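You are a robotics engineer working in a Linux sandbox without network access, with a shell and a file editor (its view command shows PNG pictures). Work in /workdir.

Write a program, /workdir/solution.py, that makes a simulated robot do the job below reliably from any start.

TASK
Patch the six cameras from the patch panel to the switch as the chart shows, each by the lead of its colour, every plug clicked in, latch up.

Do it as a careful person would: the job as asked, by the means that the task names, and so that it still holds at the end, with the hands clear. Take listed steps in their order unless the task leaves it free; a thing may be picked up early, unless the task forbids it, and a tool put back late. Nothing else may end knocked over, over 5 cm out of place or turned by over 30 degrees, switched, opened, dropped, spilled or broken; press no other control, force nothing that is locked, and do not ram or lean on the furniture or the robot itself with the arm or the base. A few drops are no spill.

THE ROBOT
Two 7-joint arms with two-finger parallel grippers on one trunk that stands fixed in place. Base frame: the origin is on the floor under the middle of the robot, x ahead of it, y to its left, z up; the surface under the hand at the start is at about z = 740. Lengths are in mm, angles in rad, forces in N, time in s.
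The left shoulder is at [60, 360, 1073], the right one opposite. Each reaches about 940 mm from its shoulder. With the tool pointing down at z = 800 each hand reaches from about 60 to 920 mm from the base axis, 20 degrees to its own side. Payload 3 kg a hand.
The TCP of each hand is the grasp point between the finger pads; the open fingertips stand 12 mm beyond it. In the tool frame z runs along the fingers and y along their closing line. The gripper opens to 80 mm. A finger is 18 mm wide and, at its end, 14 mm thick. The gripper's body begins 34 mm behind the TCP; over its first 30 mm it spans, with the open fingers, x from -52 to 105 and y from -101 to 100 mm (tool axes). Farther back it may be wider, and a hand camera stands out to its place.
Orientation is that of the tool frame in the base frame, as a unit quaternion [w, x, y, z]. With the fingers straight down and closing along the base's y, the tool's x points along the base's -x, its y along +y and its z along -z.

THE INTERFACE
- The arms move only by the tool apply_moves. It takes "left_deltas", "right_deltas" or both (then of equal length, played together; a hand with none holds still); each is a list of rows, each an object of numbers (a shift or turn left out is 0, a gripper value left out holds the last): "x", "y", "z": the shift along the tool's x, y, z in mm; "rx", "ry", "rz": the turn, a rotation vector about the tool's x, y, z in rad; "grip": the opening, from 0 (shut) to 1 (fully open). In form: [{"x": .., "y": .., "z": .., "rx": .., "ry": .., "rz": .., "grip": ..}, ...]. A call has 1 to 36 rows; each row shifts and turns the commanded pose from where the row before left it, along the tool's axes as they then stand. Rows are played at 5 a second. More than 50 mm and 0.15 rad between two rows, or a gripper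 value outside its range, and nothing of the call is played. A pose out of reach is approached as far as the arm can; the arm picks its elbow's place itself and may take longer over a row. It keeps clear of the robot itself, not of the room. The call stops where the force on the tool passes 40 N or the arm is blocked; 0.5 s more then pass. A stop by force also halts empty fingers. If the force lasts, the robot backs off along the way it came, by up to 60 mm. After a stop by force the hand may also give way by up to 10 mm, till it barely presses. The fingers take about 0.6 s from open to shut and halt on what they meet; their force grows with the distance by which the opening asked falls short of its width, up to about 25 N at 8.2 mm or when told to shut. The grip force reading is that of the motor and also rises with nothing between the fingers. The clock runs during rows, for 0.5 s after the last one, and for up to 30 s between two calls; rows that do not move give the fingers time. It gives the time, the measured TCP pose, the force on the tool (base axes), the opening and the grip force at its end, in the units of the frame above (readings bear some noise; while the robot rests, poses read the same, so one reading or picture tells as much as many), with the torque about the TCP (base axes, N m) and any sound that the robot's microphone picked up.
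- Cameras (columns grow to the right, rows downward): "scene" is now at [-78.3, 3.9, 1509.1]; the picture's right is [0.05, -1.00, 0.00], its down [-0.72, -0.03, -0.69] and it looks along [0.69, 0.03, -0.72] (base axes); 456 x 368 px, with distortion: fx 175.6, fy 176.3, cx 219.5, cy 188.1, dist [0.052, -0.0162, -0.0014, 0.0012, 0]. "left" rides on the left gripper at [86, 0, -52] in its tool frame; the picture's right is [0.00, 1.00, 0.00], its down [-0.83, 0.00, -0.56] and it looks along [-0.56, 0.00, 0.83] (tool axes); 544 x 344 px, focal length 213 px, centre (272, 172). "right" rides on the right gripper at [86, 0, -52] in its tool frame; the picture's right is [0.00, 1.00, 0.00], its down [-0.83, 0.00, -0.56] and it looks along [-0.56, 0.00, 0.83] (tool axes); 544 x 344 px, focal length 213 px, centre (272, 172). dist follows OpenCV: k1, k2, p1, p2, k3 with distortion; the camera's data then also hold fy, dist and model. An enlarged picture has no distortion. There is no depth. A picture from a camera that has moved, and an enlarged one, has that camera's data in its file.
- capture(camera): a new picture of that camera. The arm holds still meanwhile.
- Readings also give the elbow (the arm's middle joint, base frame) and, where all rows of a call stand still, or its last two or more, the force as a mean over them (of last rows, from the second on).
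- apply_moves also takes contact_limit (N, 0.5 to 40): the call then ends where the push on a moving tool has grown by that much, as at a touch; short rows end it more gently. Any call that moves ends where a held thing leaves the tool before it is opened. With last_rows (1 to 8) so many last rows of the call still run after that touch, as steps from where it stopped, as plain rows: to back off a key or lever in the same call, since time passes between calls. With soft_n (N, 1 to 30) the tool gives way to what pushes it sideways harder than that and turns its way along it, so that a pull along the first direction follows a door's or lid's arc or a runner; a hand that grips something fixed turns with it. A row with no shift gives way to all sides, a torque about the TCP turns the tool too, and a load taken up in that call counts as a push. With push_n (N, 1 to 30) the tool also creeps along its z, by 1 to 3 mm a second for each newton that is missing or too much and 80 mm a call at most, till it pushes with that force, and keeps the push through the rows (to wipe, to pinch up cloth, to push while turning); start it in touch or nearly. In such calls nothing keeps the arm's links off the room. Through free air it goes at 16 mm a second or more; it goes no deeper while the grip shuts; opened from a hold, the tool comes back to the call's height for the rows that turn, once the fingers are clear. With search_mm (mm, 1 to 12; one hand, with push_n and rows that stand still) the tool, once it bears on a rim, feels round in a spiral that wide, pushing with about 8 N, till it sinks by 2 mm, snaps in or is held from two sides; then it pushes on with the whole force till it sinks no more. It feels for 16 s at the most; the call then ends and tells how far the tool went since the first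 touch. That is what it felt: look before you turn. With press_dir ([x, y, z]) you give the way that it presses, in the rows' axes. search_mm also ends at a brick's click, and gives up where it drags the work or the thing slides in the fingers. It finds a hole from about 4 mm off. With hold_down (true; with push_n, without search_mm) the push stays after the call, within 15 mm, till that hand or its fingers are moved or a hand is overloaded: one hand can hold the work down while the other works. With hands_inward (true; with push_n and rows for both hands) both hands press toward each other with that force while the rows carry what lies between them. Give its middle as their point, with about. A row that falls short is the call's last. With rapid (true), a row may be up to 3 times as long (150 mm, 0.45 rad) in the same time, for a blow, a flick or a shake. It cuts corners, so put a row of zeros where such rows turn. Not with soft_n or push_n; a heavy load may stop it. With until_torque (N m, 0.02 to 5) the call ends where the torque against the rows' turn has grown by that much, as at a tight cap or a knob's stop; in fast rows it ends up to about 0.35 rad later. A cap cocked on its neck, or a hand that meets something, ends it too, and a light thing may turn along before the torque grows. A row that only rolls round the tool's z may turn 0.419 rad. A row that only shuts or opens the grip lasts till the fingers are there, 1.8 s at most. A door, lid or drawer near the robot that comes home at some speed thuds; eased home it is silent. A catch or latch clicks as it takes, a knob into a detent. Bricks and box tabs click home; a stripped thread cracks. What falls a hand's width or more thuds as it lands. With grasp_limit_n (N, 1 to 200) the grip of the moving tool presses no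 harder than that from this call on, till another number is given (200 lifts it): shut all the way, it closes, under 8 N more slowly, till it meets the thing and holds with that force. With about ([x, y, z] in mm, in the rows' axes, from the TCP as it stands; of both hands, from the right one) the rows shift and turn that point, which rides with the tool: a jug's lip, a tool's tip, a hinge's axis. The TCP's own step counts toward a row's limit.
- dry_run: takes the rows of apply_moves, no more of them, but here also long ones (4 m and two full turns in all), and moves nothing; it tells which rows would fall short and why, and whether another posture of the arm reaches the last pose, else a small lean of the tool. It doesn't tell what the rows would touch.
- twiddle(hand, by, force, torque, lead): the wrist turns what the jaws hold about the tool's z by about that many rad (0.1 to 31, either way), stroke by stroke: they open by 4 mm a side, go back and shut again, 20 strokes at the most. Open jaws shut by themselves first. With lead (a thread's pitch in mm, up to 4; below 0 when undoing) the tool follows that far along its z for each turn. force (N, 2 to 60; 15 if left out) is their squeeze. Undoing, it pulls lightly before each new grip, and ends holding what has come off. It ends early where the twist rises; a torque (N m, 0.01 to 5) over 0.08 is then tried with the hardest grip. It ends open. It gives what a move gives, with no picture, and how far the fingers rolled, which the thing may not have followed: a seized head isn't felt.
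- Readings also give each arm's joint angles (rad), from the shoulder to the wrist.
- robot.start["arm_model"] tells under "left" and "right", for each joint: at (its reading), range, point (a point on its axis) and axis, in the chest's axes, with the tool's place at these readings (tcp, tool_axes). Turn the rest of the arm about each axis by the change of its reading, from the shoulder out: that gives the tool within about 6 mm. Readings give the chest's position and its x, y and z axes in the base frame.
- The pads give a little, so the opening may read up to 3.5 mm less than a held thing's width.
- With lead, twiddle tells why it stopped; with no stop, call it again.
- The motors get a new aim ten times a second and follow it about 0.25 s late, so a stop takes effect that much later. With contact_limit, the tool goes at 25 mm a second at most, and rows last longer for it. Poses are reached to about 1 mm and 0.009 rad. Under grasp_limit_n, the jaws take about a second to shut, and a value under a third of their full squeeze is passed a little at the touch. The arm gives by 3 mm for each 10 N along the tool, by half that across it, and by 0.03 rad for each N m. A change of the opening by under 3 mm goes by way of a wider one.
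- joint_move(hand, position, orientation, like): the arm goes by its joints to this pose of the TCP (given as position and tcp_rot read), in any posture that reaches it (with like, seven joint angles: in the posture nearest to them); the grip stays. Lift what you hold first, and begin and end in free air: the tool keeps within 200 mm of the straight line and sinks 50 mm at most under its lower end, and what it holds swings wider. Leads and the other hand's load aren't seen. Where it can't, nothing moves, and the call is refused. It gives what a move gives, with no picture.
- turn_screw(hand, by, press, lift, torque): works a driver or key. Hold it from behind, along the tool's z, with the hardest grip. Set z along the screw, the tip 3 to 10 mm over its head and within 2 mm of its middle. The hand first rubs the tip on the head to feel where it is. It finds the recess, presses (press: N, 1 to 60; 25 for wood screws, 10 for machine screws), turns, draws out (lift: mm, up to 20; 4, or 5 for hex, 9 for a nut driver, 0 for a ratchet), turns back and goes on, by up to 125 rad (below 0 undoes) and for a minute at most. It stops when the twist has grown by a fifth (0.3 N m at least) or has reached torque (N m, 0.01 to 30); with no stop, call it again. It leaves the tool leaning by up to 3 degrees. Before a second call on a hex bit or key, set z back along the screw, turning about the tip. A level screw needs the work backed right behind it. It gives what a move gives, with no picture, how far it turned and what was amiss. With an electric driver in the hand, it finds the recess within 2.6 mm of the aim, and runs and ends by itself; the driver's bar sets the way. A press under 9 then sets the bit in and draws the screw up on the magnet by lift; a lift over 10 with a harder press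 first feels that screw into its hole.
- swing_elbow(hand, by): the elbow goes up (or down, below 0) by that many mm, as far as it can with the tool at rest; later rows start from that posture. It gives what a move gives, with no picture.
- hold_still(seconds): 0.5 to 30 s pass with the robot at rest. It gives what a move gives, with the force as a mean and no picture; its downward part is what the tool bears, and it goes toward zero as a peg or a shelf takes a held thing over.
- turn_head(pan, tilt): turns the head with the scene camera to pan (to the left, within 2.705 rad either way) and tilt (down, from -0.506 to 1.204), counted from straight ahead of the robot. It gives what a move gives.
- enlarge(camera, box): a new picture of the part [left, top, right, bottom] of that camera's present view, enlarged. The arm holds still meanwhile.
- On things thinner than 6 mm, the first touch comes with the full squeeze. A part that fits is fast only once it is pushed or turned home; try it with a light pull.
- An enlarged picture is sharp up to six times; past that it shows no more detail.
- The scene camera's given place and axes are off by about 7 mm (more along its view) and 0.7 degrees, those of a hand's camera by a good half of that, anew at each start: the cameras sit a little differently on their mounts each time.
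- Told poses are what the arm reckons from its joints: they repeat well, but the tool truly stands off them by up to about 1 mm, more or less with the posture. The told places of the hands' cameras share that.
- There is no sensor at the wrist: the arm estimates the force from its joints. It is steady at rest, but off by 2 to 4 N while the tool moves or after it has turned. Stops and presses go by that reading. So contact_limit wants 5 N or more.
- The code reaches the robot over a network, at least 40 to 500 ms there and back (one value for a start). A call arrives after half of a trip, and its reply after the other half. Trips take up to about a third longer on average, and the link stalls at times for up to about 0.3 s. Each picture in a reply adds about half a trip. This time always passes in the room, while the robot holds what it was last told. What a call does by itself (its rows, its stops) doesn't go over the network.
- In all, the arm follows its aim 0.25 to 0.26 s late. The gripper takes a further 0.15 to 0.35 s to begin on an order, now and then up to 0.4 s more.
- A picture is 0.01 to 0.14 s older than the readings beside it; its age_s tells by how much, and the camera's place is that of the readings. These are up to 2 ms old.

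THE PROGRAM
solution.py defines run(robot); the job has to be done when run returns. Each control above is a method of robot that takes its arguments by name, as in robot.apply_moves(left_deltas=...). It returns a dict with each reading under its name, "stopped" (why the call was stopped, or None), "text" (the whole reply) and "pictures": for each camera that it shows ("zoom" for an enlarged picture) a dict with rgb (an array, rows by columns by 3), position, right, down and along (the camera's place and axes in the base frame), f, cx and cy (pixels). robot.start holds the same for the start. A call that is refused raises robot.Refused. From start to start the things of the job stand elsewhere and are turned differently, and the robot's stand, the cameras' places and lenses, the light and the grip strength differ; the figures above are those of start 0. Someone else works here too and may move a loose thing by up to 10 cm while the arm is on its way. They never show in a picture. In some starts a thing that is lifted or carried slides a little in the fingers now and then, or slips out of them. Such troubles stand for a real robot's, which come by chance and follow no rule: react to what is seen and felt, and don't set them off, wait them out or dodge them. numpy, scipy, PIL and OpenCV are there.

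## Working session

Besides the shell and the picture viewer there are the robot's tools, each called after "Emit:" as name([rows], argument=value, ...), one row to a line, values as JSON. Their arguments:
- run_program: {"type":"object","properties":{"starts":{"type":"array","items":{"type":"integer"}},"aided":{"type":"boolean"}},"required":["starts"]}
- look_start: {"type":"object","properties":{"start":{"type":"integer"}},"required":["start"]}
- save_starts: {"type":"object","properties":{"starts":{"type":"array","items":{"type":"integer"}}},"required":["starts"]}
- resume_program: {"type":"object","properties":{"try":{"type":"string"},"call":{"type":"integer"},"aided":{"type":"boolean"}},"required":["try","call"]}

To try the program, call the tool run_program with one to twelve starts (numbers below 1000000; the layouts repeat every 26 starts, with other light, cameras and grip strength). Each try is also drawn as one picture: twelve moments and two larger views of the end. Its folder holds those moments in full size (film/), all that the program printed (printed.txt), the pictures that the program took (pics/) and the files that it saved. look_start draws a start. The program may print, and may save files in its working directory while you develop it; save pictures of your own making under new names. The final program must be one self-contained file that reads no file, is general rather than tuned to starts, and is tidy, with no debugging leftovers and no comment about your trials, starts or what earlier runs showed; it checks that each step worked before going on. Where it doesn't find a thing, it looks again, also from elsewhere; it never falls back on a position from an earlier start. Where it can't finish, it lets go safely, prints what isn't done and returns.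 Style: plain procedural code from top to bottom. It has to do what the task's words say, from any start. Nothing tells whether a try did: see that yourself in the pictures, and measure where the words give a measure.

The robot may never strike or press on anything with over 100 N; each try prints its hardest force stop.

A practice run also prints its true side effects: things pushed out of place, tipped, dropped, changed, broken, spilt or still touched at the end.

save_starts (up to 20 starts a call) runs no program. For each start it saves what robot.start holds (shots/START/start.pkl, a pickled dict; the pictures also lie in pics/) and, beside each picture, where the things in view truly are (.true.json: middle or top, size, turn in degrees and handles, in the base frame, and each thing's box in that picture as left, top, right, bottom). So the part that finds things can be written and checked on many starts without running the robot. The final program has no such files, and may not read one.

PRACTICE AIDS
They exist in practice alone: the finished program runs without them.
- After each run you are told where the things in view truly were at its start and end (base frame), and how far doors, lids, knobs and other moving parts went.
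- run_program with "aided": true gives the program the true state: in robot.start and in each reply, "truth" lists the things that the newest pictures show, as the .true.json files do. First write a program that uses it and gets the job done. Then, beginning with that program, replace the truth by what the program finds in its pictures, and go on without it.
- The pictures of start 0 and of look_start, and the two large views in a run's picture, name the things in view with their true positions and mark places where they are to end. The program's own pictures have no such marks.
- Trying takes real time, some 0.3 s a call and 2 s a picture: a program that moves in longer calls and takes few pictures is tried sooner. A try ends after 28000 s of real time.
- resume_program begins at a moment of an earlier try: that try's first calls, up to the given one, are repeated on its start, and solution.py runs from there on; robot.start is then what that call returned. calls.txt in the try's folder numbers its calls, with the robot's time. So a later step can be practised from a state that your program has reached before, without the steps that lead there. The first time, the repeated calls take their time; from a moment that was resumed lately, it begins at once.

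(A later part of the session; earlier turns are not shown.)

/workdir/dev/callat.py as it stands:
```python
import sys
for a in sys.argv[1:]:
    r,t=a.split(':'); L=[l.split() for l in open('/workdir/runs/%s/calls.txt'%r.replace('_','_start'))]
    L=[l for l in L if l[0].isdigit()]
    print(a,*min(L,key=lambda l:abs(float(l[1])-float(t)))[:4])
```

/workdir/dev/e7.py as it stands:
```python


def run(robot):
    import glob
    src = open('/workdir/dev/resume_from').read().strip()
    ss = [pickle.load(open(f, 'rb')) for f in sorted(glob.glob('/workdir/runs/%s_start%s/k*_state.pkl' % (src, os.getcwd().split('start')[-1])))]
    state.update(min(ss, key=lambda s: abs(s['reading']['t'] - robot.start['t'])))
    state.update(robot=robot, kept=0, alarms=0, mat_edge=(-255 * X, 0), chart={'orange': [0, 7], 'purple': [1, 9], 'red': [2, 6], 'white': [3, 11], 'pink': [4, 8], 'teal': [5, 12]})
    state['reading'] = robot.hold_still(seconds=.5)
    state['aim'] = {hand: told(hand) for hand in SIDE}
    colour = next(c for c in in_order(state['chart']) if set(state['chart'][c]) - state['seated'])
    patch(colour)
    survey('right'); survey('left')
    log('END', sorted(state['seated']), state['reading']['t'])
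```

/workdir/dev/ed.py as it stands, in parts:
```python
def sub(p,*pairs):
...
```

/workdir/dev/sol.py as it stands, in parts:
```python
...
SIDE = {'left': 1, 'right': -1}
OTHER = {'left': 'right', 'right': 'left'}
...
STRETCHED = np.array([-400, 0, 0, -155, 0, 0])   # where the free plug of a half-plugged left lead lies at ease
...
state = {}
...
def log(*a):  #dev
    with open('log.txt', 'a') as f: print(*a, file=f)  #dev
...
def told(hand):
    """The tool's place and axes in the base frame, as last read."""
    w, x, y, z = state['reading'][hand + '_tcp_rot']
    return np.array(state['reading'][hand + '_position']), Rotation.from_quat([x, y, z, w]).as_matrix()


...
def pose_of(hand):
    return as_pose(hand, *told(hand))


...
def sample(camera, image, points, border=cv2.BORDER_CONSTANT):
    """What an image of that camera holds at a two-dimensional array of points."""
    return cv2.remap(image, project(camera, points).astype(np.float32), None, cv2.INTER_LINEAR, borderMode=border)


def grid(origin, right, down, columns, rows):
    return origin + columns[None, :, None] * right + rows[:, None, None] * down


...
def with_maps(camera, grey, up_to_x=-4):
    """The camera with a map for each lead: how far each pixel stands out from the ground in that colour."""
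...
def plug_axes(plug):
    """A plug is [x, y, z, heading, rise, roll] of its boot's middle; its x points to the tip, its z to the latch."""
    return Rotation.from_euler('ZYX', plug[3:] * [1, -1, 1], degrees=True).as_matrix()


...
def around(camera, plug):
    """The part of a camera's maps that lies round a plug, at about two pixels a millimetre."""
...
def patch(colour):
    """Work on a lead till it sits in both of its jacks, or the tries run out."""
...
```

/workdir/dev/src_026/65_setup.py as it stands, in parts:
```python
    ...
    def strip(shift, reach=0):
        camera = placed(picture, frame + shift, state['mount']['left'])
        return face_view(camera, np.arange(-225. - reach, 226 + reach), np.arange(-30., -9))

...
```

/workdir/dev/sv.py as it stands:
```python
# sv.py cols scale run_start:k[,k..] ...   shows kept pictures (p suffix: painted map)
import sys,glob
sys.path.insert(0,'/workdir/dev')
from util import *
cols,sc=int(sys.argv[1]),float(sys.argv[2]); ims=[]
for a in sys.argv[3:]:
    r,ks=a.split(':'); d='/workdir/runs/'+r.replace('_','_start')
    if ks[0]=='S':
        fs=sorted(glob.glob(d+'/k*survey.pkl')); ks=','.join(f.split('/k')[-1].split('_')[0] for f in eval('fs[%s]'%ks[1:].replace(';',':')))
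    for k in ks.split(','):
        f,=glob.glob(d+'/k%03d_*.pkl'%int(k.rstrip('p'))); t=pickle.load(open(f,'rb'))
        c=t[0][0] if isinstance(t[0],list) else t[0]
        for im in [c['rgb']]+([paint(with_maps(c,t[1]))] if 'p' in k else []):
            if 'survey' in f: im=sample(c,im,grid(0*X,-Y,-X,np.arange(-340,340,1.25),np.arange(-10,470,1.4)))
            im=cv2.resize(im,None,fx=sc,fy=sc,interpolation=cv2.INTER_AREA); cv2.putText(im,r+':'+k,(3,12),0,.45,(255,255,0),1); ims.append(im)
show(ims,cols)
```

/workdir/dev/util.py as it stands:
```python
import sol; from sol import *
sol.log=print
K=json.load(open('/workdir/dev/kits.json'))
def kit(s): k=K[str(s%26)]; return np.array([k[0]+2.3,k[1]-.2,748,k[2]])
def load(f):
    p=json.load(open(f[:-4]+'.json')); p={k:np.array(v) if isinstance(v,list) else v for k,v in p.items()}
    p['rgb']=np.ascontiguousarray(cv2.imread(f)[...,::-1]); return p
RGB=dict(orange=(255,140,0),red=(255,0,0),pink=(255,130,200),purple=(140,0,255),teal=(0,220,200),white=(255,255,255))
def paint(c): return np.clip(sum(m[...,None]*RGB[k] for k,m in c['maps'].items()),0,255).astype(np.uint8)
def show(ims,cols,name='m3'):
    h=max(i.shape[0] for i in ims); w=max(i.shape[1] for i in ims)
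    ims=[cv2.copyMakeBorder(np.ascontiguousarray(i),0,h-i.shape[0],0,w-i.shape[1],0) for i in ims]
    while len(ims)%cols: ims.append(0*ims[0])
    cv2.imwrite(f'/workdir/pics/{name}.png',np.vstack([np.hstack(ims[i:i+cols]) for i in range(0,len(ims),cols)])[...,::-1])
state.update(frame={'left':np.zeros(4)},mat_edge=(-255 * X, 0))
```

View /workdir/pics/m3.png

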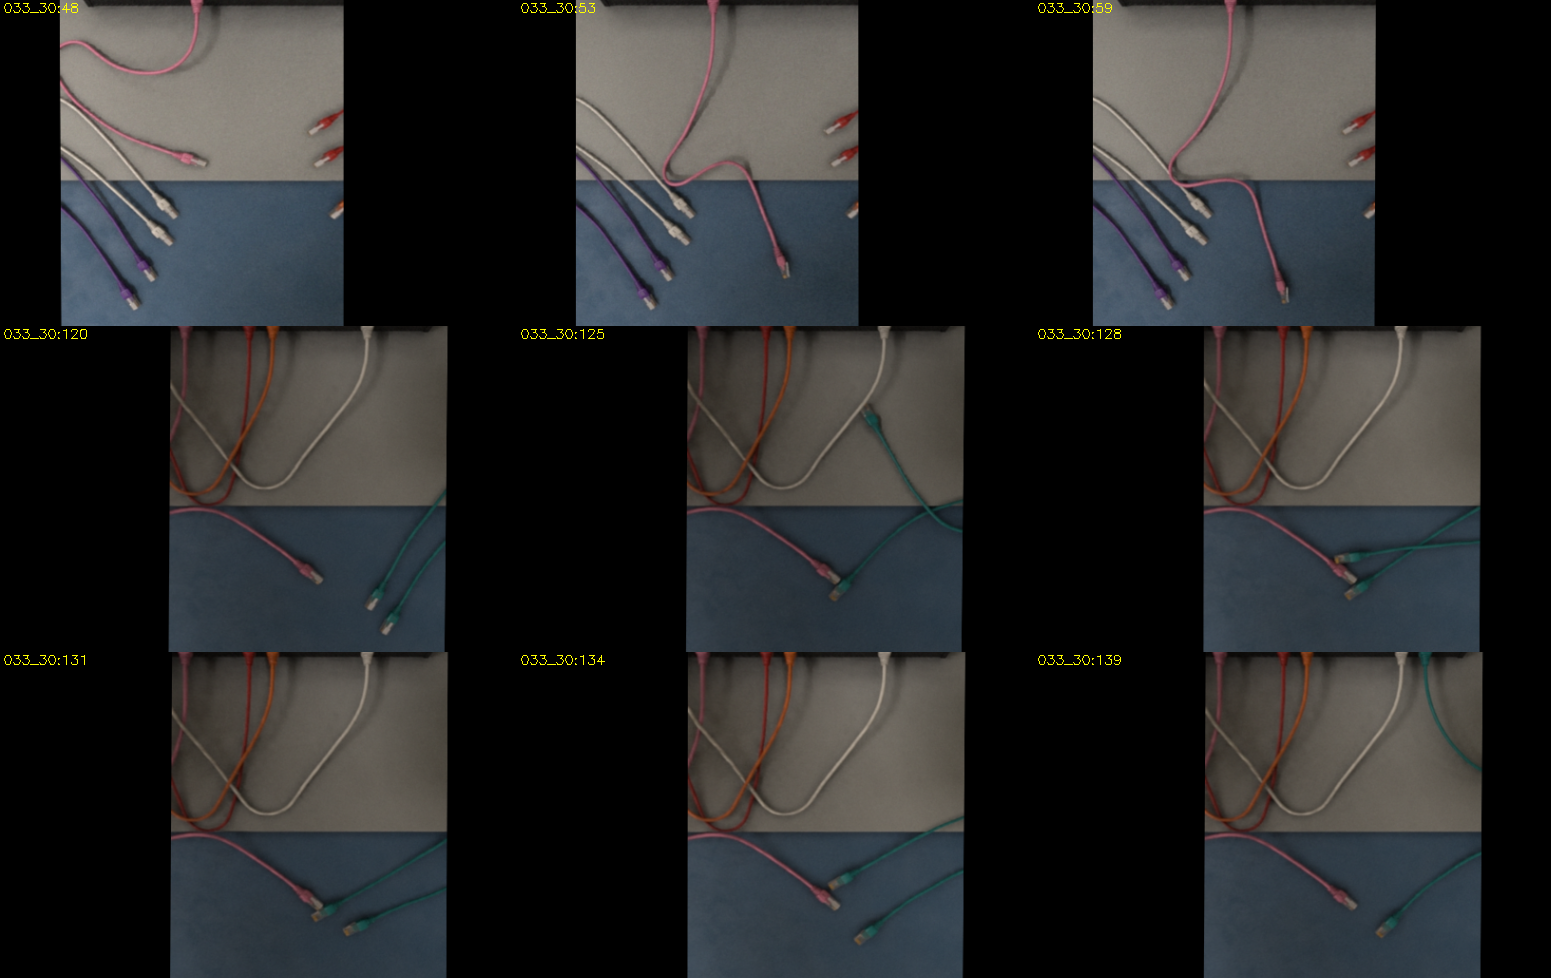

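```bash
cd /workdir/dev; python3 seg.py 033_30 1585 1665 f | cut -c1-200; grep inspected /workdir/runs/033_start30/log.txt | cut -c1-120 | tail -48; python3 sv.py 3 .9 033_30:135p,137,126,129,132
```

```text
 r 1585.2 [-280 -170 100 123 0] F[-0 -3 0] w 69.4
PATCH teal [5, 12] t 1585.2
 r 1587.4 [-250 0 300 90 -22] F[-1 -1 -0] w 69.4
 glance left 0.91 -1 -1
 seen teal 0.75 [-321 -93 120] 0.71 [-400 -125 130] 0.48 [-323 -238 -70] 0.47 [-262 -198 -70]
 hold ('right', 0, 8) jack 12
 r 1590.4 [-284 -89 125 120 0] F[-2 -2 -1] w 69.4
 r 1591.9 [-344 -124 125 120 -0] F[-2 -2 1] w 69.4
 inspected teal [-321.6 -93.3 -0.4 122.3 -3.6 0. ] fit 0.69 guess [-321.6 -93.8 120. ]
 crowding 0.00
 r 1594.9 [-321 -94 100 122 4] F[-1 -3 1] w 21.8
 glance left 0.91 -1 -1
 r 1596.3 [-321 -94 30 122 4] F[-1 -1 2] w 21.8
 r 1598.3 [-321 -94 7 122 4] F[0 -2 1] w 21.8
 r 1599.4 [-321 -94 8 122 4] F[-0 -2 0] w 12.5
 r 1605.0 [-41 -164 100 -0 8] F[-2 2 -2] w 12.5
 glance left 0.91 -1 -1
 r 1607.0 [-41 -164 46 -0 8] F[-2 3 -3] w 12.5
 r 1608.4 [-32 -164 46 0 8] F[-0 -0 -0] w 12.5
 r 1618.0 [-32 -164 46 0 8] err[15 -0 -1 -0 -2] F[0 -0 0] w 12.5 ['the right : [8.5, 0.1, -0.2]', 'stop 1: it sank| is now the measured
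 r 1619.5 [-22 -164 45 -0 6] err[4 -0 -0 -0 0] F[0 0 1] w 12.5 ["stop 5: CONTACT'"]
 FELT right yaw 0 click False off [-1.9 -0. -0.6 -0.1 -2. ] pulled 0.5 w 12.5
 r 1620.3 [-17 -164 45 -0 6] F[0 0 0] w 12.5
 DONE width 12.5 12.5 at jack True
 r 1621.5 [-17 -164 45 -0 6] F[-0 0 -0] w 13.3
 r 1623.5 [-17 -164 64 -0 6] err[1 0 -3 0 0] F[1 -1 -1] w 11.3 ['stop 7: the held thing left the tool| is now the measured one']
 r 1625.0 [-17 -164 61 -0 6] F[1 -0 -1] w 69.4
 r 1626.2 [-17 -164 100 -0 6] F[2 0 -1] w 69.4
 r 1628.5 [-200 -400 250 -0 0] F[0 -1 -0] w 69.4
 l 1631.4 [-200 -20 200 -0 30] F[2 2 -1] w 79.6
 FOLLOW [0.7 0.2 0. 0.1] 0.98
 l 1640.8 [-200 400 250 -0 0] F[3 3 -1] w 79.6
 r 1643.2 [-44 -199 125 -0 12] F[2 -0 0] w 69.4
 r 1644.8 [-44 -129 125 -0 12] F[0 -0 -1] w 69.4
 in jack teal 12 [-3. 0. -1.] 0.86
 r 1646.4 [-46 -164 100 0 12] F[1 1 -0] w 14.4
 glance left 0.92 -1 -1
 r 1647.4 [-46 -164 66 0 12] F[0 1 -1] w 14.4
 r 1649.4 [-46 -164 44 0 12] F[1 -1 1] w 14.4
 r 1650.5 [-46 -164 44 0 12] F[1 -1 1] w 5.5
 r 1656.5 [-46 -164 44 0 12] err[4 0 1 0 -1] F[-0 -1 1] w 5.5 ['the right : [4.0, 0.3, 1.5]', 'heard: snap', 'stop 1: it sank| is no
 r 1658.1 [-47 -164 45 0 11] err[5 -0 0 0 -0] F[-0 -0 0] w 5.5 ['heard: pop', "stop 5: CONTACT'"]
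 FELT right yaw 0 click True off [ 1.2 0.2 -0.2 0.1 -1.1] pulled 0.4 w 5.5
 r 1658.9 [-42 -164 45 0 11] F[-0 -0 1] w 5.5
 r 1660.0 [-42 -164 45 0 11] F[-0 0 0] w 14.4
 r 1661.4 [-42 -164 100 0 11] F[1 1 -1] w 14.4
PATCH teal [5] t 1661.4
 r 1664.9 [-250 0 300 90 -22] F[0 -4 4] w 14.4
 glance left 0.92 -1 -1
 seen teal 0.74 [-388 -130 140] 0.48 [-288 -235 -50] 0.43 [-154 -239 -120] 0.43 [-330 -192 -60]
  inspected pink [-405.4   16.5   -4.1 -163.3  -13.     0. ] fit 0.42 guess [-406.2   14.1 -160. ] 
  inspected pink [-407.4   15.7   -2.6 -161.5   -2.5    0. ] fit 0.44 guess [-407.7   17.1 -170. ] 
  inspected pink [-391.6  -21.2   -0.4 -152.3   -2.6  -51. ] fit 0.63 guess [-389.6  -20.7 -150. ] 
  inspected pink [-402.4   13.    -0.4 -158.5   -2.6  -57. ] fit 0.57 guess [-403.2   12.6 -160. ] 
  inspected pink [-394.4  -26.2   -0.4 -151.5   -2.5  -48. ] fit 0.68 guess [-395.6  -28.2 -150. ] 
  inspected pink [-402.2    9.3   -1.5 -160.    -2.6  -59.9] fit 0.54 guess [-403.2    8.1 -160. ] 
  inspected red [-170.4  -83.8    4.6  127.     0.     0. ] fit 0.74 guess [-170.5  -82.7  130. ] 
  inspected red [-279.2  -70.5   -2.2  147.    -6.6    0. ] fit 0.87 guess [-282.3  -68.1  150. ] 
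  inspected red [-407.4   33.7   -3.8  151.5   -2.     0. ] fit 0.81 guess [-409.3   36.2  150. ] 
  inspected white [-289.8  127.    -3.   218.5   -6.1   -2.9] fit 0.77 guess [-285.3  130.5   40. ] 
  inspected white [-292.1  129.    -2.6 -143.8   -6.5    0. ] fit 0.71 guess [-297.4  124.4 -140. ] 
  inspected white [-326.2   84.6    1.1 -151.6   -5.     0. ] fit 0.63 guess [-329.1   83.6 -150. ] 
  inspected white [-356.2  144.6   -1.9 -169.3   -4.3    3.1] fit 0.49 guess [-357.8  144.1 -170. ] 
  inspected white [-376.8  -36.8   -3.4 -127.    -1.2    0. ] fit 0.77 guess [-379.   -38.8 -130. ] 
  inspected white [ -71.1 -111.2    3.9  -46.2    0.     0. ] fit 0.40 guess [ -68.3 -113.8  -50. ] 
  inspected white [-401.9   -0.6   -3.8 -133.7   -0.9   -2.9] fit 0.77 guess [-404.7   -2.5 -130. ] 
  inspected orange [-290.1 -112.6   -2.2  137.7   -5.9    0. ] fit 0.78 guess [-289.9 -113.4  140. ] 
  inspected orange [-360.7 -153.4   -3.7  154.5   -3.8    0. ] fit 0.84 guess [-362.4 -152.7  160. ] 
  inspected orange [-397.1    9.5   -3.   150.    -2.4    0. ] fit 0.84 guess [-400.2   12.   150. ] 
  inspected teal [-383.8 -157.7   -2.2  152.2   -2.9    0. ] fit 0.77 guess [-383.6 -157.3  150. ] 
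  inspected teal [-129.  -124.9    6.5   29.3    0.     0. ] fit 0.60 guess [-129.  -124.1   30. ] 
  inspected teal [-328.6  -81.8    0.8  100.8    0.     0. ] fit 0.73 guess [-329.2  -81.7  100. ] 
  inspected teal [-367.8  -94.    -2.6  120.7   -0.5    0. ] fit 0.60 guess [-368.5  -93.8  120. ] 
  inspected teal [-321.6  -93.3   -0.4  122.3   -3.6    0. ] fit 0.69 guess [-321.6  -93.8  120. ] 
  inspected teal [-387.4 -131.1   -3.8  136.3  -10.     0. ] fit 0.46 guess [-388.1 -130.1  140. ] 
  inspected teal [-384.1   20.6   -3.   133.   -14.     6. ] fit 0.54 guess [-383.6   22.6  130. ] 
  inspected teal [-401.3    4.6   -3.4  137.   -15.     0. ] fit 0.56 guess [-403.2    6.   140. ] 
  inspected teal [-401.     5.5   -2.7  136.3  -15.     0. ] fit 0.55 guess [-401.7    6.   140. ] 
  inspected teal [-414.   -25.8   -3.4  147.   -16.     0. ] fit 0.54 guess [-416.9  -24.2  150. ] 
  inspected purple [-381.6  156.2   -2.6 -150.7   -2.9    0. ] fit 0.78 guess [-382.   154.7 -150. ] 
  inspected purple [-422.2  146.7   -3.  -157.7   -1.8    0. ] fit 0.71 guess [-424.3  145.6 -160. ] 
  inspected pink [-344.5  -68.3   -3.  -128.5   -2.9    0. ] fit 0.61 guess [-344.2  -67.5 -130. ] 
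  inspected pink [-380.9   12.6   -3.4 -164.7   -3.4    0. ] fit 0.27 guess [-382.    14.1 -170. ] 
  inspected pink [-400.   -52.     0.  -148.5   -2.1  -26.9] fit 0.62 guess [-403.2  -53.9 -150. ] 
  inspected pink [-373.4  -19.1   -3.7 -150.7   -3.2   -6. ] fit 0.35 guess [-374.5  -19.1 -150. ] 
  inspected pink [-362.4   38.7   -2.6 -163.3  -12.     0. ] fit 0.39 guess [-365.4   38.3 -170. ] 
  inspected pink [-398.5  -11.4   -1.5 -152.2   -2.4    0. ] fit 0.42 guess [-400.2  -13.1 -150. ] 
  inspected pink [-412.2   42.7   -2.6 -167.    -2.5   -3.1] fit 0.36 guess [-413.8   42.8 -170. ] 
  inspected pink [-411.    41.8   -3.8 -164.    -2.4    0. ] fit 0.37 guess [-415.3   41.3 -170. ] 
  inspected pink [-397.    -0.4    0.8 -156.     5.   -50.9] fit 0.55 guess [-397.1   -2.5 -150. ] 
  inspected pink [-390.6  -35.    -3.4 -154.    -2.7   -3.1] fit 0.44 guess [-394.1  -35.8 -160. ] 
  inspected teal [ -22.3 -162.7   24.5  361.     0.     0. ] fit 0.51 guess [ -12.1 -170.   190. ] 
  inspected teal [-288.1 -161.6    0.4  -64.5    0.     0. ] fit 0.65 guess [-285.3 -161.8  -60. ] 
  inspected teal [-287.9 -162.3   -1.1  -64.5    0.   -45. ] fit 0.65 guess [-286.8 -161.8  -60. ] 
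  inspected teal [-270.7  -22.    -0.1   64.1   -2.4    2.9] fit 0.65 guess [-270.2  -21.2   60. ] 
  inspected teal [-275.1   68.7    1.1   94.7   -8.     6. ] fit 0.59 guess [-274.7   71.    90. ] 
  inspected teal [-264.   106.3    1.9   80.8   -5.3   12. ] fit 0.43 guess [-273.2   92.7   90. ] 
  inspected teal [-310.1  110.3    0.   107.    -1.5    3.1] fit 0.63 guess [-312.5  113.3  110. ] 
```

View /workdir/pics/m3.png

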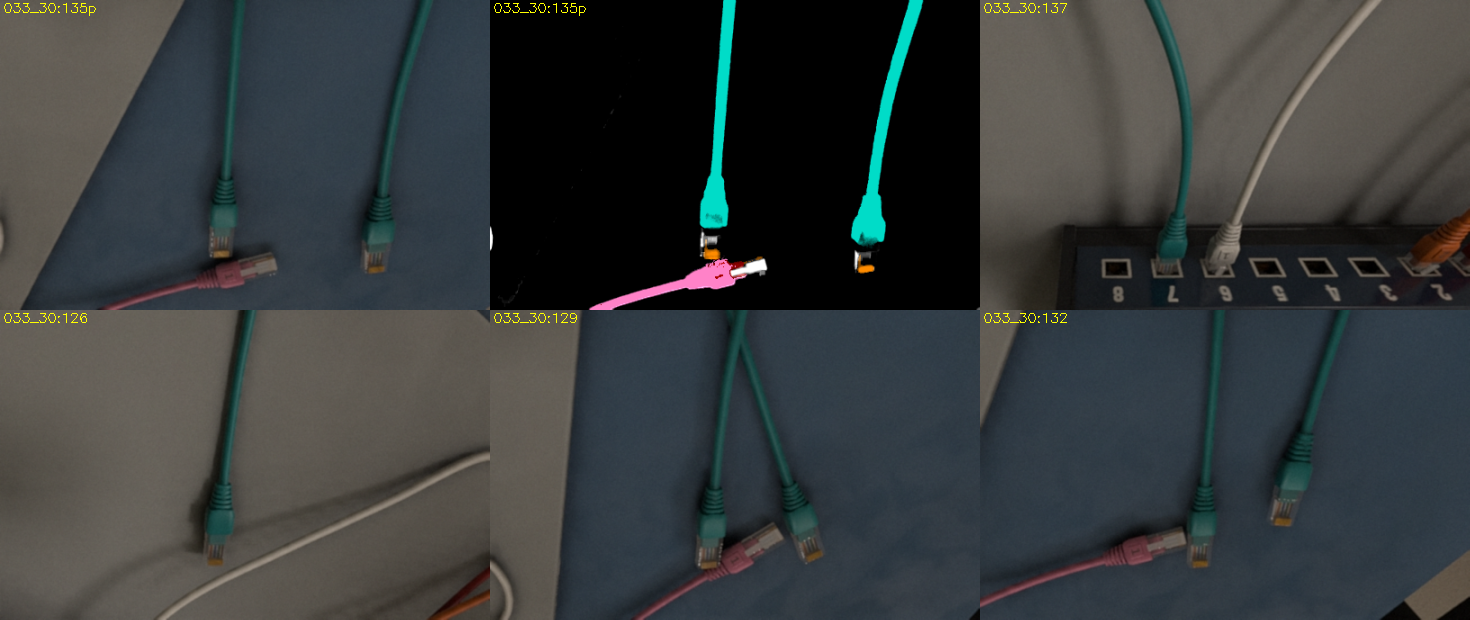

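```bash
cd /workdir/dev; cat util.py; cat > t23.py <<'E'
import sys,glob,re
from util import *
rows=[]
for d in sorted(glob.glob('/workdir/runs/0[23]*_start*')):
    try: L=open(d+'/log.txt').read().split('\n')
    except: continue
    k=None
    for l in L:
        if 'kept' in l and 'inspect' in l: k=l.split()[1]
        m=re.match(r'  inspected (\w+) \[(.*?)\] fit ([-\d.]+)',l)
        if m and k: rows.append((d+'/'+k+'.pkl',m[1],np.array(m[2].split(),float),float(m[3]))); k=None
pickle.dump(rows,open('insp.pkl','wb'))
print(len(rows)); f=np.array([r[3] for r in rows]); print(np.histogram(f,np.arange(0,1.01,.1))[0])
import os; print(sum(os.path.exists(r[0]) for r in rows))
E
python3 t23.py; df -h /workdir | tail -1
```

```text
import sol; from sol import *
sol.log=print
K=json.load(open('/workdir/dev/kits.json'))
def kit(s): k=K[str(s%26)]; return np.array([k[0]+2.3,k[1]-.2,748,k[2]])
def load(f):
    p=json.load(open(f[:-4]+'.json')); p={k:np.array(v) if isinstance(v,list) else v for k,v in p.items()}
    p['rgb']=np.ascontiguousarray(cv2.imread(f)[...,::-1]); return p
RGB=dict(orange=(255,140,0),red=(255,0,0),pink=(255,130,200),purple=(140,0,255),teal=(0,220,200),white=(255,255,255))
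def paint(c): return np.clip(sum(m[...,None]*RGB[k] for k,m in c['maps'].items()),0,255).astype(np.uint8)
def show(ims,cols,name='m3'):
    h=max(i.shape[0] for i in ims); w=max(i.shape[1] for i in ims)
    ims=[cv2.copyMakeBorder(np.ascontiguousarray(i),0,h-i.shape[0],0,w-i.shape[1],0) for i in ims]
    while len(ims)%cols: ims.append(0*ims[0])
    cv2.imwrite(f'/workdir/pics/{name}.png',np.vstack([np.hstack(ims[i:i+cols]) for i in range(0,len(ims),cols)])[...,::-1])
state.update(frame={'left':np.zeros(4)},mat_edge=(-255 * X, 0))
1201
[ 32  22  14  10  17  59 211 523 289   3]
1201
/dev/vda        252G   10G   72G  13% /
```

```bash
cd /workdir/dev; cat > t24.py <<'E'
from util import *
from multiprocessing import Pool
cv2.setNumThreads(1)
rows=[r for r in pickle.load(open('insp.pkl','rb')) if r[3]>.25]
def work(r):
    f,colour,plug,fit=r
    t=pickle.load(open(f,'rb')); out=[]
    for c in t[0]:
        m=with_maps(c,t[1]); n=around(m,plug); sc=n['f']/c['f']; sh=n['centre']-sc*c['centre']
        n['rgb']=cv2.warpAffine(c['rgb'],np.c_[sc*np.eye(2),sh],(220,220))
        n['maps']={k:np.uint8(255*cv2.warpAffine(m['maps'][k],np.c_[sc*np.eye(2),sh],(220,220))) for k in {colour,'white','orange'}}
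        out.append(n)
    return f.split('runs/')[1][:-4].replace('_start','_').replace('_inspect',''),colour,plug,fit,out,t[1],t[4]
with Pool(2) as p: D=p.map(work,rows,20)
pickle.dump(D,open('crops.pkl','wb'))
E
time python3 t24.py; ls -la crops.pkl
```

```text
-rw-r--r-- 1 agent agent 615053047 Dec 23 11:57 crops.pkl
real	1m20.830s
user	2m26.623s
sys	0m5.588s
```

```bash
cd /workdir/dev; cat > t25.py <<'E'
from util import *
D=pickle.load(open('crops.pkl','rb'))
def patch_(c,img,plug,xs,ys,z):
    A=plug_axes(np.r_[plug[:5],0]); return sample(c,img,grid(plug[:3]+z*A[:,2],A[:,1],A[:,0],ys,xs))
R=[]
for name,colour,plug,fit,cams,grey,guess in D:
    w=np.mean([patch_(c,c['maps']['white'],plug,np.arange(15,25.),np.arange(-2,2.1),4.5).mean() for c in cams])/255
    o=np.mean([patch_(c,c['maps']['orange'],plug,np.arange(17,29.,.5),np.arange(-7,7.1,.5),0).sum()/4 for c in cams])/255
    R.append((w,o))
R=np.array(R); np.save('R.npy',R)
print(np.histogram2d(R[:,0],R[:,1].clip(0,59),[np.arange(0,1.11,.1),np.arange(0,61,5)])[0].astype(int))
def tile(i):
    name,colour,plug,fit,cams,*_=D[i]
    im=np.hstack([patch_(c,c['rgb'],plug,np.arange(34,-24,-.4),np.arange(11,-11,-.4),0) for c in cams])
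    im=np.uint8(np.clip(im*(200/np.percentile(im,99)),0,255)); cv2.putText(im,name.split('_'+colour)[0],(0,10),0,.4,(255,255,0),1); cv2.putText(im,'%d %.1f %d r%d'%(i,*R[i],plug[5]),(0,140),0,.4,(255,255,0),1); return im
idx=[i for i in np.argsort(R[:,0]-R[:,1]/60)][:78]
show([tile(i) for i in idx],13)
E
python3 t25.py
```

```text
[[  7   0   1   0   1   3   0   0   0   0   1   0]
 [  5   3   0   2   2   0   1   1   2   0   0   0]
 [  8   0   0   1   1   0   0   1   1   0   0   0]
 [  5   2   0   2   2   0   1   3   2   0   0   0]
 [  6   0   0   5   5   0   0   3   0   0   0   0]
 [  5   0   0   0   0   0   0   1   0   0   0   0]
 [  5   0   3   2   0   0   0   0   0   0   0   0]
 [ 23   0   0   0   0   0   0   0   0   0   0   0]
 [ 18   2   2   2   0   0   0   0   0   0   0   0]
 [701 127   8   2   0   0   0   0   0   0   0   0]
 [ 75  68   3   0   0   0   0   0   0   0   0   0]]
```

View /workdir/pics/m3.png

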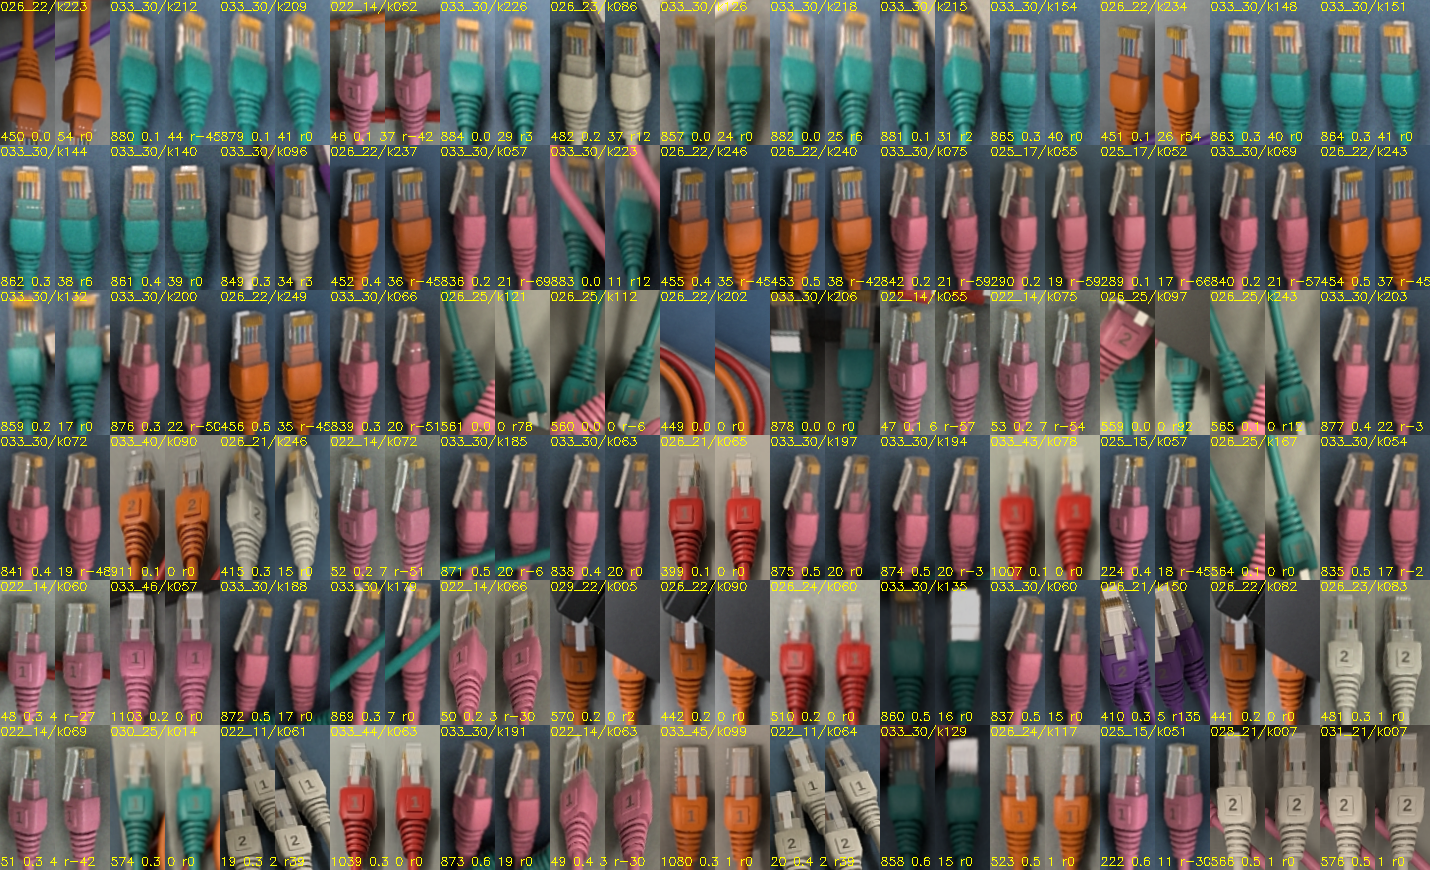

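```bash
cd /workdir/runs; for a in 022_start14:pink 025_start17:pink 025_start15:pink 026_start23:white 033_start30:white 026_start22:orange 033_start46:red; do d=${a%:*}; c=${a#*:}; echo == $a; grep -E "^PATCH $c|inspected $c|kept.*inspect_$c" $d/log.txt | sed -E 's/guess.*//; s/ +/ /g; s/kept //; s/_inspect.*//; s/inspected \w+//' | tr '\n' ' ' | sed 's/PATCH/\n/g' | tail -n +2 | tail -11; echo; done; cd ../dev; python3 story.py '025*15'; python3 story.py '025*17'
```

```text
== 022_start14:pink
 pink [4, 8] t 479.6  k043   [-171.3 83. 5.4 -124.7 0. 0. ] fit 0.84  
 pink [8] t 528.8  k046   [-218.4 90.4 5.4 -109.3 0. 0. ] fit 0.87  
 pink [8] t 580.1  k052   [-162.2 -202.6 8.7 -144.8 0. -42.1] fit 0.54  
 pink [8] t 631.8  k055   [-148.3 -59.7 8. -130.8 0. -57. ] fit 0.58  
 pink [8] t 670.1  k060   [-191.4 -142.9 11. -135.5 -17. -27.1] fit 0.71  
 pink [8] t 718.1  k063   [-109.1 14.8 12.1 -91.5 -11. -30. ] fit 0.70  
 pink [8] t 764.1  k066   [-114.4 10.8 10.6 -89. -8.1 -30. ] fit 0.67  
 pink [8] t 799.0  k069   [-143.8 10.3 9.5 -112.3 -12. -42. ] fit 0.73  
 pink [8] t 832.1  k072   [-164.6 6.2 7.3 -126.7 0. -51. ] fit 0.64  
 pink [8] t 870.4  k075   [-173.7 7.9 8. -133. 0. -54.1] fit 0.63  
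== 025_start17:pink
 pink [4, 8] t 488.2  k041   [-171.1 82.4 5. -126.2 0. 0. ] fit 0.86  
 pink [4, 8] t 544.4  k045   [-170.9 79.9 5.4 -131.5 0. 0. ] fit 0.82  
 pink [8] t 595.9  k048   [-220.6 89.1 5.4 -114.7 0. 0. ] fit 0.90  
 pink [8] t 666.2  k052   [-348.9 -34.5 -1.5 -146. -3.9 -66.1] fit 0.53  
 pink [8] t 709.5  k055   [-401.8 -2.3 -0.7 -160.7 -2.6 -59.9] fit 0.59  
 pink [8] t 749.8  k058   [-418. 31.6 -2.6 -151.5 -1.7 0. ] fit 0.77  
== 025_start15:pink
 pink [4, 8] t 521.0  k040   [-174.1 87.6 6.1 -127.8 0. 0. ] fit 0.86  
 pink [4, 8] t 583.6  k044   [-176.5 87.6 5.7 -134. 0. 0. ] fit 0.83  
 pink [8] t 640.8  k047   [-219.7 88.8 5. -114. 0. 0. ] fit 0.88  
 pink [8] t 720.3  k051   [-381.2 -46.8 0. -143. -2.6 -30. ] fit 0.73  
 pink [8] t 759.8  k054   [-382. -46.4 0.3 -143.7 -2.6 -30. ] fit 0.72  
 pink [8] t 803.6  k057   [-403.6 -8.1 -0.4 -156. -2.4 -45. ] fit 0.65  
 pink [8] t 847.7  k060   [-422.4 31.5 -2.6 -152.3 -1.6 0. ] fit 0.80  
== 026_start23:white
 white [3, 11] t 815.3  k066   [-289.6 128.6 -3.8 -140. -5.9 0. ] fit 0.64  
 white [3, 11] t 862.1  k071   [ -54.7 53.6 3.9 -228.5 0. 14.9] fit 0.09  
 white [3, 11] t 875.6  k075   [-73.1 69.9 40.2 -60. 8. 0. ] fit 1.33  
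 white [3, 11] t 918.0  k078   [-183.4 10.9 14. -94.1 0. 0. ] fit 0.71  
 white [3, 11] t 951.2  k083   [-211.6 -55.5 3.9 -95.5 0. 0. ] fit 0.39  
 white [11] t 1011.0  k086   [-360.2 143.4 -3.4 -174.8 -4. 12. ] fit 0.59  
 white [11] t 1051.4  k089   [-369. -47.5 -2.6 -124.5 -1. 0. ] fit 0.76  
== 033_start30:white
 white [3, 11] t 989.1  k087   [-289.8 127. -3. 218.5 -6.1 -2.9] fit 0.77  
 white [3, 11] t 1013.0  k090   [-292.1 129. -2.6 -143.8 -6.5 0. ] fit 0.71  
 white [3, 11] t 1046.3  k093   [-326.2 84.6 1.1 -151.6 -5. 0. ] fit 0.63  
 white [11] t 1094.9  k096   [-356.2 144.6 -1.9 -169.3 -4.3 3.1] fit 0.49  
 white [11] t 1134.0  k099   [-376.8 -36.8 -3.4 -127. -1.2 0. ] fit 0.77  
 white [11] t 1194.5  k106   [ -71.1 -111.2 3.9 -46.2 0. 0. ] fit 0.40  
 white [11] t 1258.2  k109   [-401.9 -0.6 -3.8 -133.7 -0.9 -2.9] fit 0.77  
== 026_start22:orange
 orange [0] t 1718.0  k202   [-250.1 76.3 4.7 -149.7 -8. 0. ] fit 0.29  
 orange [0] t 1828.8  k218   [-102.9 93.4 3.9 248.5 0. 0. ] fit -0.15  
 orange [0] t 1841.5  k223   [-71.3 175.8 39.1 257. 0. 0. ] fit 0.56  
 orange [0] t 1884.8  k226   [-53.8 -9.9 6.2 11.2 0. 18. ] fit 0.14  
 orange [0] t 1903.6  k229   [-87.9 80.5 4.2 84. 7. 78. ] fit -0.16  
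 orange [0] t 1915.7  k234   [-67.3 184.6 33.5 73.3 -16. 54.1] fit 0.61  
 orange [0] t 1976.1  k237   [-389. -36.8 -2.6 197.7 -11. -45. ] fit 0.67  
 orange [0] t 2012.2  k240   [-389.3 -29.7 -2.6 193.7 -13. -42.1] fit 0.70  
 orange [0] t 2049.4  k243   [-393.3 15.3 -3. 181.5 -3.2 -45. ] fit 0.69  
 orange [0] t 2089.4  k246   [-382.4 -74.1 -0.8 209.9 -2.9 -45.2] fit 0.67  
 orange [0] t 2126.4  k249   [-394.1 -19.7 -2.6 190. -3.1 -45. ] fit 0.72  
== 033_start46:red
 red [2, 6] t 751.0  k063   [-172.9 -85.3 4.2 126.3 0. 0. ] fit 0.72  
 red [2] t 788.3  k066   [-279.4 -64.5 -2.2 143.1 -6.6 -5.8] fit 0.83  
 red [2] t 808.6  k072   [-280. -64.5 -1.9 143. -6.5 -2.9] fit 0.83  
 red [2] t 869.9  k075   [-398.8 -0.7 -3.4 155.5 -2.6 0. ] fit 0.79  
 red [2] t 1031.3  k079   [-415.3 -35.1 -2.2 160. -2.2 0. ] fit 0.78  
025_start15 ste ste sor sor sre sre spu spu swh swh spi spi | pi4,8@521 INJECT NOPLUG(12.7) | pi4,8@584 | pi8@641 INJECT NOPLUG(12.7) OOR OOR OOR | pi8@720 NOTAKE | pi8@760 LAY | pi8@804 LAY | pi8@848 | re2,6@902 INJECT NOPLUG(12.7) | re2,6@961 | re2@1016 LAY | re2@1062 INJECT NOPLUG(12.7) | re2@1135 | wh3,11@1195 INJECT NOPLUG(12.9) | wh3,11@1257 | wh11@1313 INJECT NOPLUG(12.7) | wh11@1386 | or0,7@1445 INJECT NOPLUG(12.9) | or0,7@1510 | or0@1573 INJECT NOPLUG(12.9) | or0@1643 | te5,12@1716 INJECT NOPLUG(12.7) | te5,12@1791 | te5@1850 INJECT NOPLUG(12.7) | te5@1924 x | pu1,9@1989 INJECT NOPLUG(12.7) | pu1,9@2055 | pu9@2111 INJECT NOPLUG(12.7) | pu9@2184 | CHECK@2244 | END@2330

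025_start17 ste ste sor sor sor sre sre spu spu swh swh spi spi | pi4,8@488 INJECT NOPLUG(12.6) | pi4,8@544 | pi8@596 INJECT NOPLUG(12.6) OOR | pi8@666 LAY | pi8@710 LAY | pi8@750 | re2,6@799 INJECT NOPLUG(12.3) | re2,6@855 LAY | re2,6@897 LAY | re2,6@929 | re2@968 INJECT NOPLUG(12.6) | re2@1034 | wh3,11@1090 INJECT NOPLUG(12.6) | wh3,11@1146 | wh11@1193 INJECT NOPLUG(12.6) | wh11@1261 | or0,7@1315 INJECT NOPLUG(12.8) | or0,7@1375 | or0@1429 INJECT NOPLUG(12.8) | or0@1495 | te5,12@1552 INJECT NOPLUG(12.6) | te5,12@1620 | te5@1670 INJECT NOPLUG(12.6) | te5@1734 | pu1,9@1792 INJECT NOPLUG(12.8) | pu1,9@1852 | pu9@1904 INJECT NOPLUG(12.8) | pu9@1972 | CHECK@2027 | END@2099
```

```bash
cd /workdir/dev; cat > t25.py <<'E'
from util import *
D=pickle.load(open('crops.pkl','rb'))
def patch_(c,img,plug,xs,ys,z):
    A=plug_axes(np.r_[plug[:5],0]); return sample(c,img,grid(plug[:3]+z*A[:,2],A[:,1],A[:,0],ys,xs))
R=[]
for name,colour,plug,fit,cams,grey,guess in D:
    w=np.mean([patch_(c,c['maps']['white'],plug,np.arange(15,25.),np.arange(-2,2.1),4.5).mean() for c in cams])/255
    o=[patch_(c,c['maps']['orange'],plug,np.arange(17,29.),np.arange(-6,7),0).sum()/255 for c in cams]
    R.append((w,max(o),min(o)))
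R=np.array(R)
print(np.histogram(R[:,1].clip(0,59),np.arange(0,61,2))[0].astype(int))
def tile(i):
    name,colour,plug,fit,cams,*_=D[i]
    im=np.hstack([patch_(c,c['rgb'],plug,np.arange(34,-14,-.4),np.arange(11,-11,-.4),0) for c in cams])
    im=np.uint8(np.clip(im*(200/np.percentile(im,99)),0,255)); cv2.putText(im,name.split('_'+colour)[0],(0,10),0,.4,(255,255,0),1); cv2.putText(im,'%.1f %d %d r%d'%(*R[i],plug[5]),(0,115),0,.4,(255,255,0),1); return im
idx=[i for i in np.argsort(-R[:,1]) if R[i,1]<24][:65]
show([tile(i) for i in idx],13)
E
python3 t25.py; python3 callat.py 033_30:519 033_30:1556
```

```text
[565 139 121 140  68  29  11   4   5   2   6   8   5   0   2   1   3   1   2   3   3   3   1   0   1   0   0   1   0   0]
033_30:519 335 518.9 s apply_moves
033_30:1556 960 1555.8 s apply_moves
```

View /workdir/pics/m3.png

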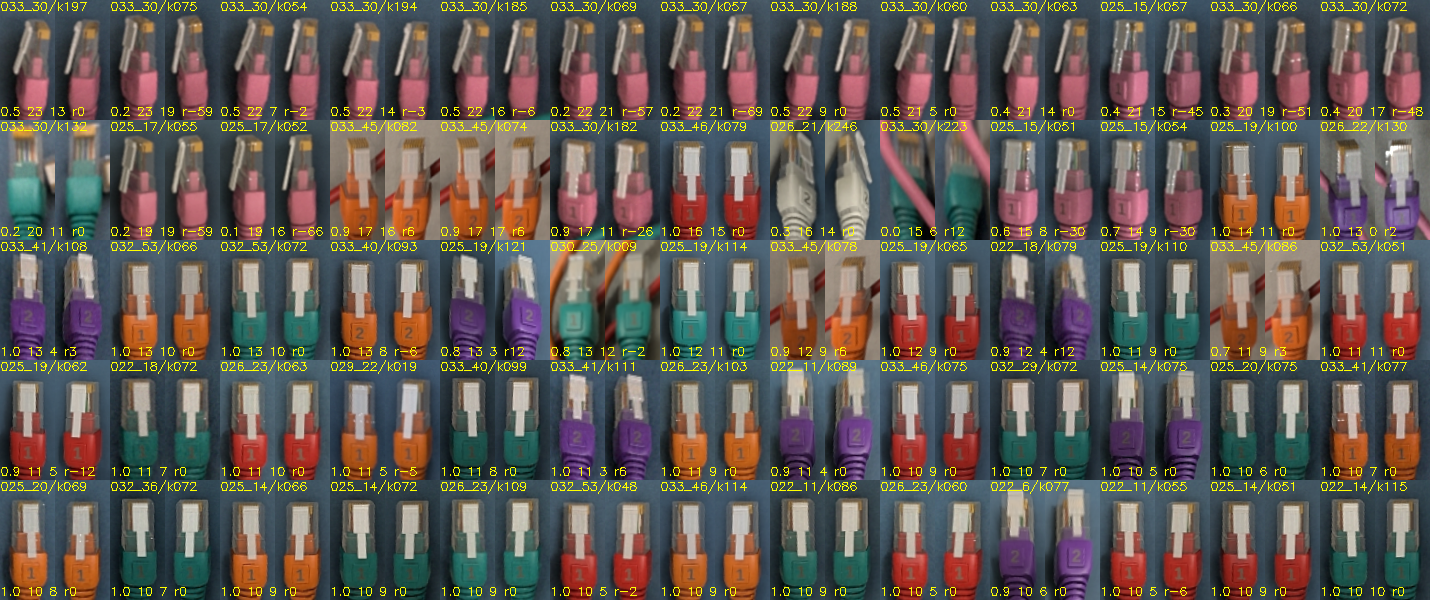

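```bash
cd /workdir/dev; cp -r src src_033; cat ed.py; python3 - <<'E'
from ed import sub
sub('60',('''def shown_at(''','''def rolled_over(cameras, plug):
    """Whether a plug lies on its side or back, where its gold contacts show rather than its latch."""
    along, across, up = plug_axes(np.r_[plug[:5], 0]).T
    nose = grid(plug[:3], along, across, np.arange(17, 29), np.arange(-6, 7))
    latch = grid(plug[:3] + 4.5 * up, along, across, np.arange(15, 25), np.arange(-2, 3))
    gold = max(sample(camera, camera['maps']['orange'], nose).sum() for camera in cameras)
    white = np.mean([sample(camera, camera['maps']['white'], latch).sum() for camera in cameras])
    log('  gold %.0f white %.0f' % (gold, white), 'ROLLED' * int(gold > 3 + white / 2 or abs(plug[5]) > 40))  #dev
    return gold > 3 + white / 2 or abs(plug[5]) > 40


def shown_at('''))
sub('80',("awkward = abs(plug[4]) > 18 or abs(plug[5]) > 40 or crowding","awkward = rolled_over(cameras, plug) or abs(plug[4]) > 18 or crowding"))
sub('65',('''After three false alarms it is not asked."""
    if state['alarms'] >= 3:
        return True
''','''

    The working hand can hide them, so no alarm is raised where that hand has stood at two false ones.
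    """
    working = pose_of(OTHER[hand])[:3]
    if sum(np.linalg.norm(working - place) < 40 for place in state['alarms']) >= 2:
        return True
'''),("    state['alarms'] += not stayed\n","    if not stayed:\n        state['alarms'].append(working)\n"),("for hand in SIDE}, 0","for hand in SIDE}, []"),("were. \n","were.\n"))
sub('90',("alarms=0","alarms=[]"))
E
sed -i 's/alarms=0/alarms=[]/' e7.py
cat > e8.py <<'E'


def resume(robot):
    import glob
    src = open('/workdir/dev/resume_from').read().strip()
    ss = [pickle.load(open(f, 'rb')) for f in sorted(glob.glob('/workdir/runs/%s_start%s/k*_state.pkl' % (src, os.getcwd().split('start')[-1])))]
    state.update(min(ss, key=lambda s: abs(s['reading']['t'] - robot.start['t'])))
    state.update(robot=robot, kept=0, alarms=[])
    state['reading'] = robot.hold_still(seconds=.5)
    state['aim'] = {hand: told(hand) for hand in SIDE}
def feel_into(*a): return False
def follow_cabinet(): return False
def cabinet_stayed(h): return True
def run(robot):
    resume(robot)
    STRETCHED[:] = [-410, -30, 0, -133, 0, 0]
    patch('pink')
    log('END', sorted(state['seated']), state['reading']['t'])
E
echo 033 > resume_from; python3 build.py e8.py; sed -n 86,106p src/65_setup.py; cat story.py
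```

```text
def sub(p,*pairs):
    p='/workdir/dev/src/'+p
    import glob; p,=glob.glob(p+'*')
    s=open(p).read()
    for a,b in pairs:
        assert a in s,(p,a)
        s=s.replace(a,b)
    open(p,'w').write(s)
1264 lines
        state['frame'], state['alarms'] = {hand: state['frame'][hand] + shift for hand in SIDE}, []
    return shifted


def cabinet_stayed(hand):
    """Whether a parked hand sees the labels on its side where they were.

    The working hand can hide them, so no alarm is raised where that hand has stood at two false ones.
    """
    working = pose_of(OTHER[hand])[:3]
    if sum(np.linalg.norm(working - place) < 40 for place in state['alarms']) >= 2:
        return True
    camera = look(hand, grid(RIM_Z * Z, SIDE[hand] * Y, Z, np.array([60, 260]), np.array([0, 40])))
    first = 0 if hand == 'left' else 320
    seen, known = label_strip(camera, 35, 10)[:, first:first + 200], state['label_strip'][:, first:first + 130]
    _, fit, _, spot = cv2.minMaxLoc(cv2.matchTemplate(seen, known, cv2.TM_CCOEFF_NORMED))
    stayed = fit > .5 and np.abs(np.array(spot) - [35, 10]).max() < 5
    log('   glance', hand, '%.2f' % fit, spot[0] - 35, spot[1] - 10); stayed or (log('  CAUGHT_SHIFT'), keep('glance', (camera, seen, known)))  #dev
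    if not stayed:
        state['alarms'].append(working)
    return stayed
import sys,re,glob
for d in sorted(glob.glob('/workdir/runs/%s'%sys.argv[1].replace('_','_start'))):
    out=[]
    for l in open(d+'/log.txt'):
        w=l.split()
        if l[:5]=='PATCH': out.append('| %s%s@%.0f'%(w[1][:2],l.split('[')[1].split(']')[0].replace(' ',''),float(w[-1])))
        elif l[:5]=='SPREA': out.append('s'+w[1][:2])
        elif l[:5] in('CHECK','END ['): out.append('| '+w[0]+'@%.0f'%float(w[-1]))
        elif l.startswith('  inspected'):
            f=float(l.split('fit')[1].split()[0])
            if f<.45: out.append('fit%.0f'%(100*f))
        elif l.startswith('  cable') and '|' in ''.join(out): out.append('LAY')
        elif l.startswith('  FELT') and 'True' not in l: out.append('x')
        elif 'FAILED cable' in l: out.append('NOCABLE')
        elif 'FAILED to take' in l: out.append('NOTAKE')
        elif 'FAILED to plug' in l: out.append('NOPLUG(%s)'%w[6])
        elif 'CAUGHT' in l or 'INJECT' in l or 'UNWIND' in l: out.append(l.strip())
        elif 'FOLLOW' in l:
            v=[float(a) for a in re.findall(r'-?[\d.]+',l)]
            if max(map(abs,v[:4]))>1 or v[4]<.9: out.append('FOLLOW%s'%v)
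        elif 'in jack' in l:
            v=[float(a) for a in re.findall(r'-?[\d.]+',l)]
            if v[1]<-3 or v[4]<.45: out.append('jack%d(%d,%.2f)'%(v[0],v[1],v[4]))
        elif 'PULL' in l: out.append('PULL')
        elif 'hold None' in l: out.append('NOHOLD')
        elif 'thud' in l: out.append('thud')
        elif 'left the tool' in l and ' 64.' not in l: out.append('SLIP')
        elif 'passed its limit' in l: out.append('FORCE')
        elif 'out of reach' in l: out.append('OOR')
        elif 'blocked' in l: out.append('BLOCKED')
    print(d[14:],' '.join(out)); print()
```

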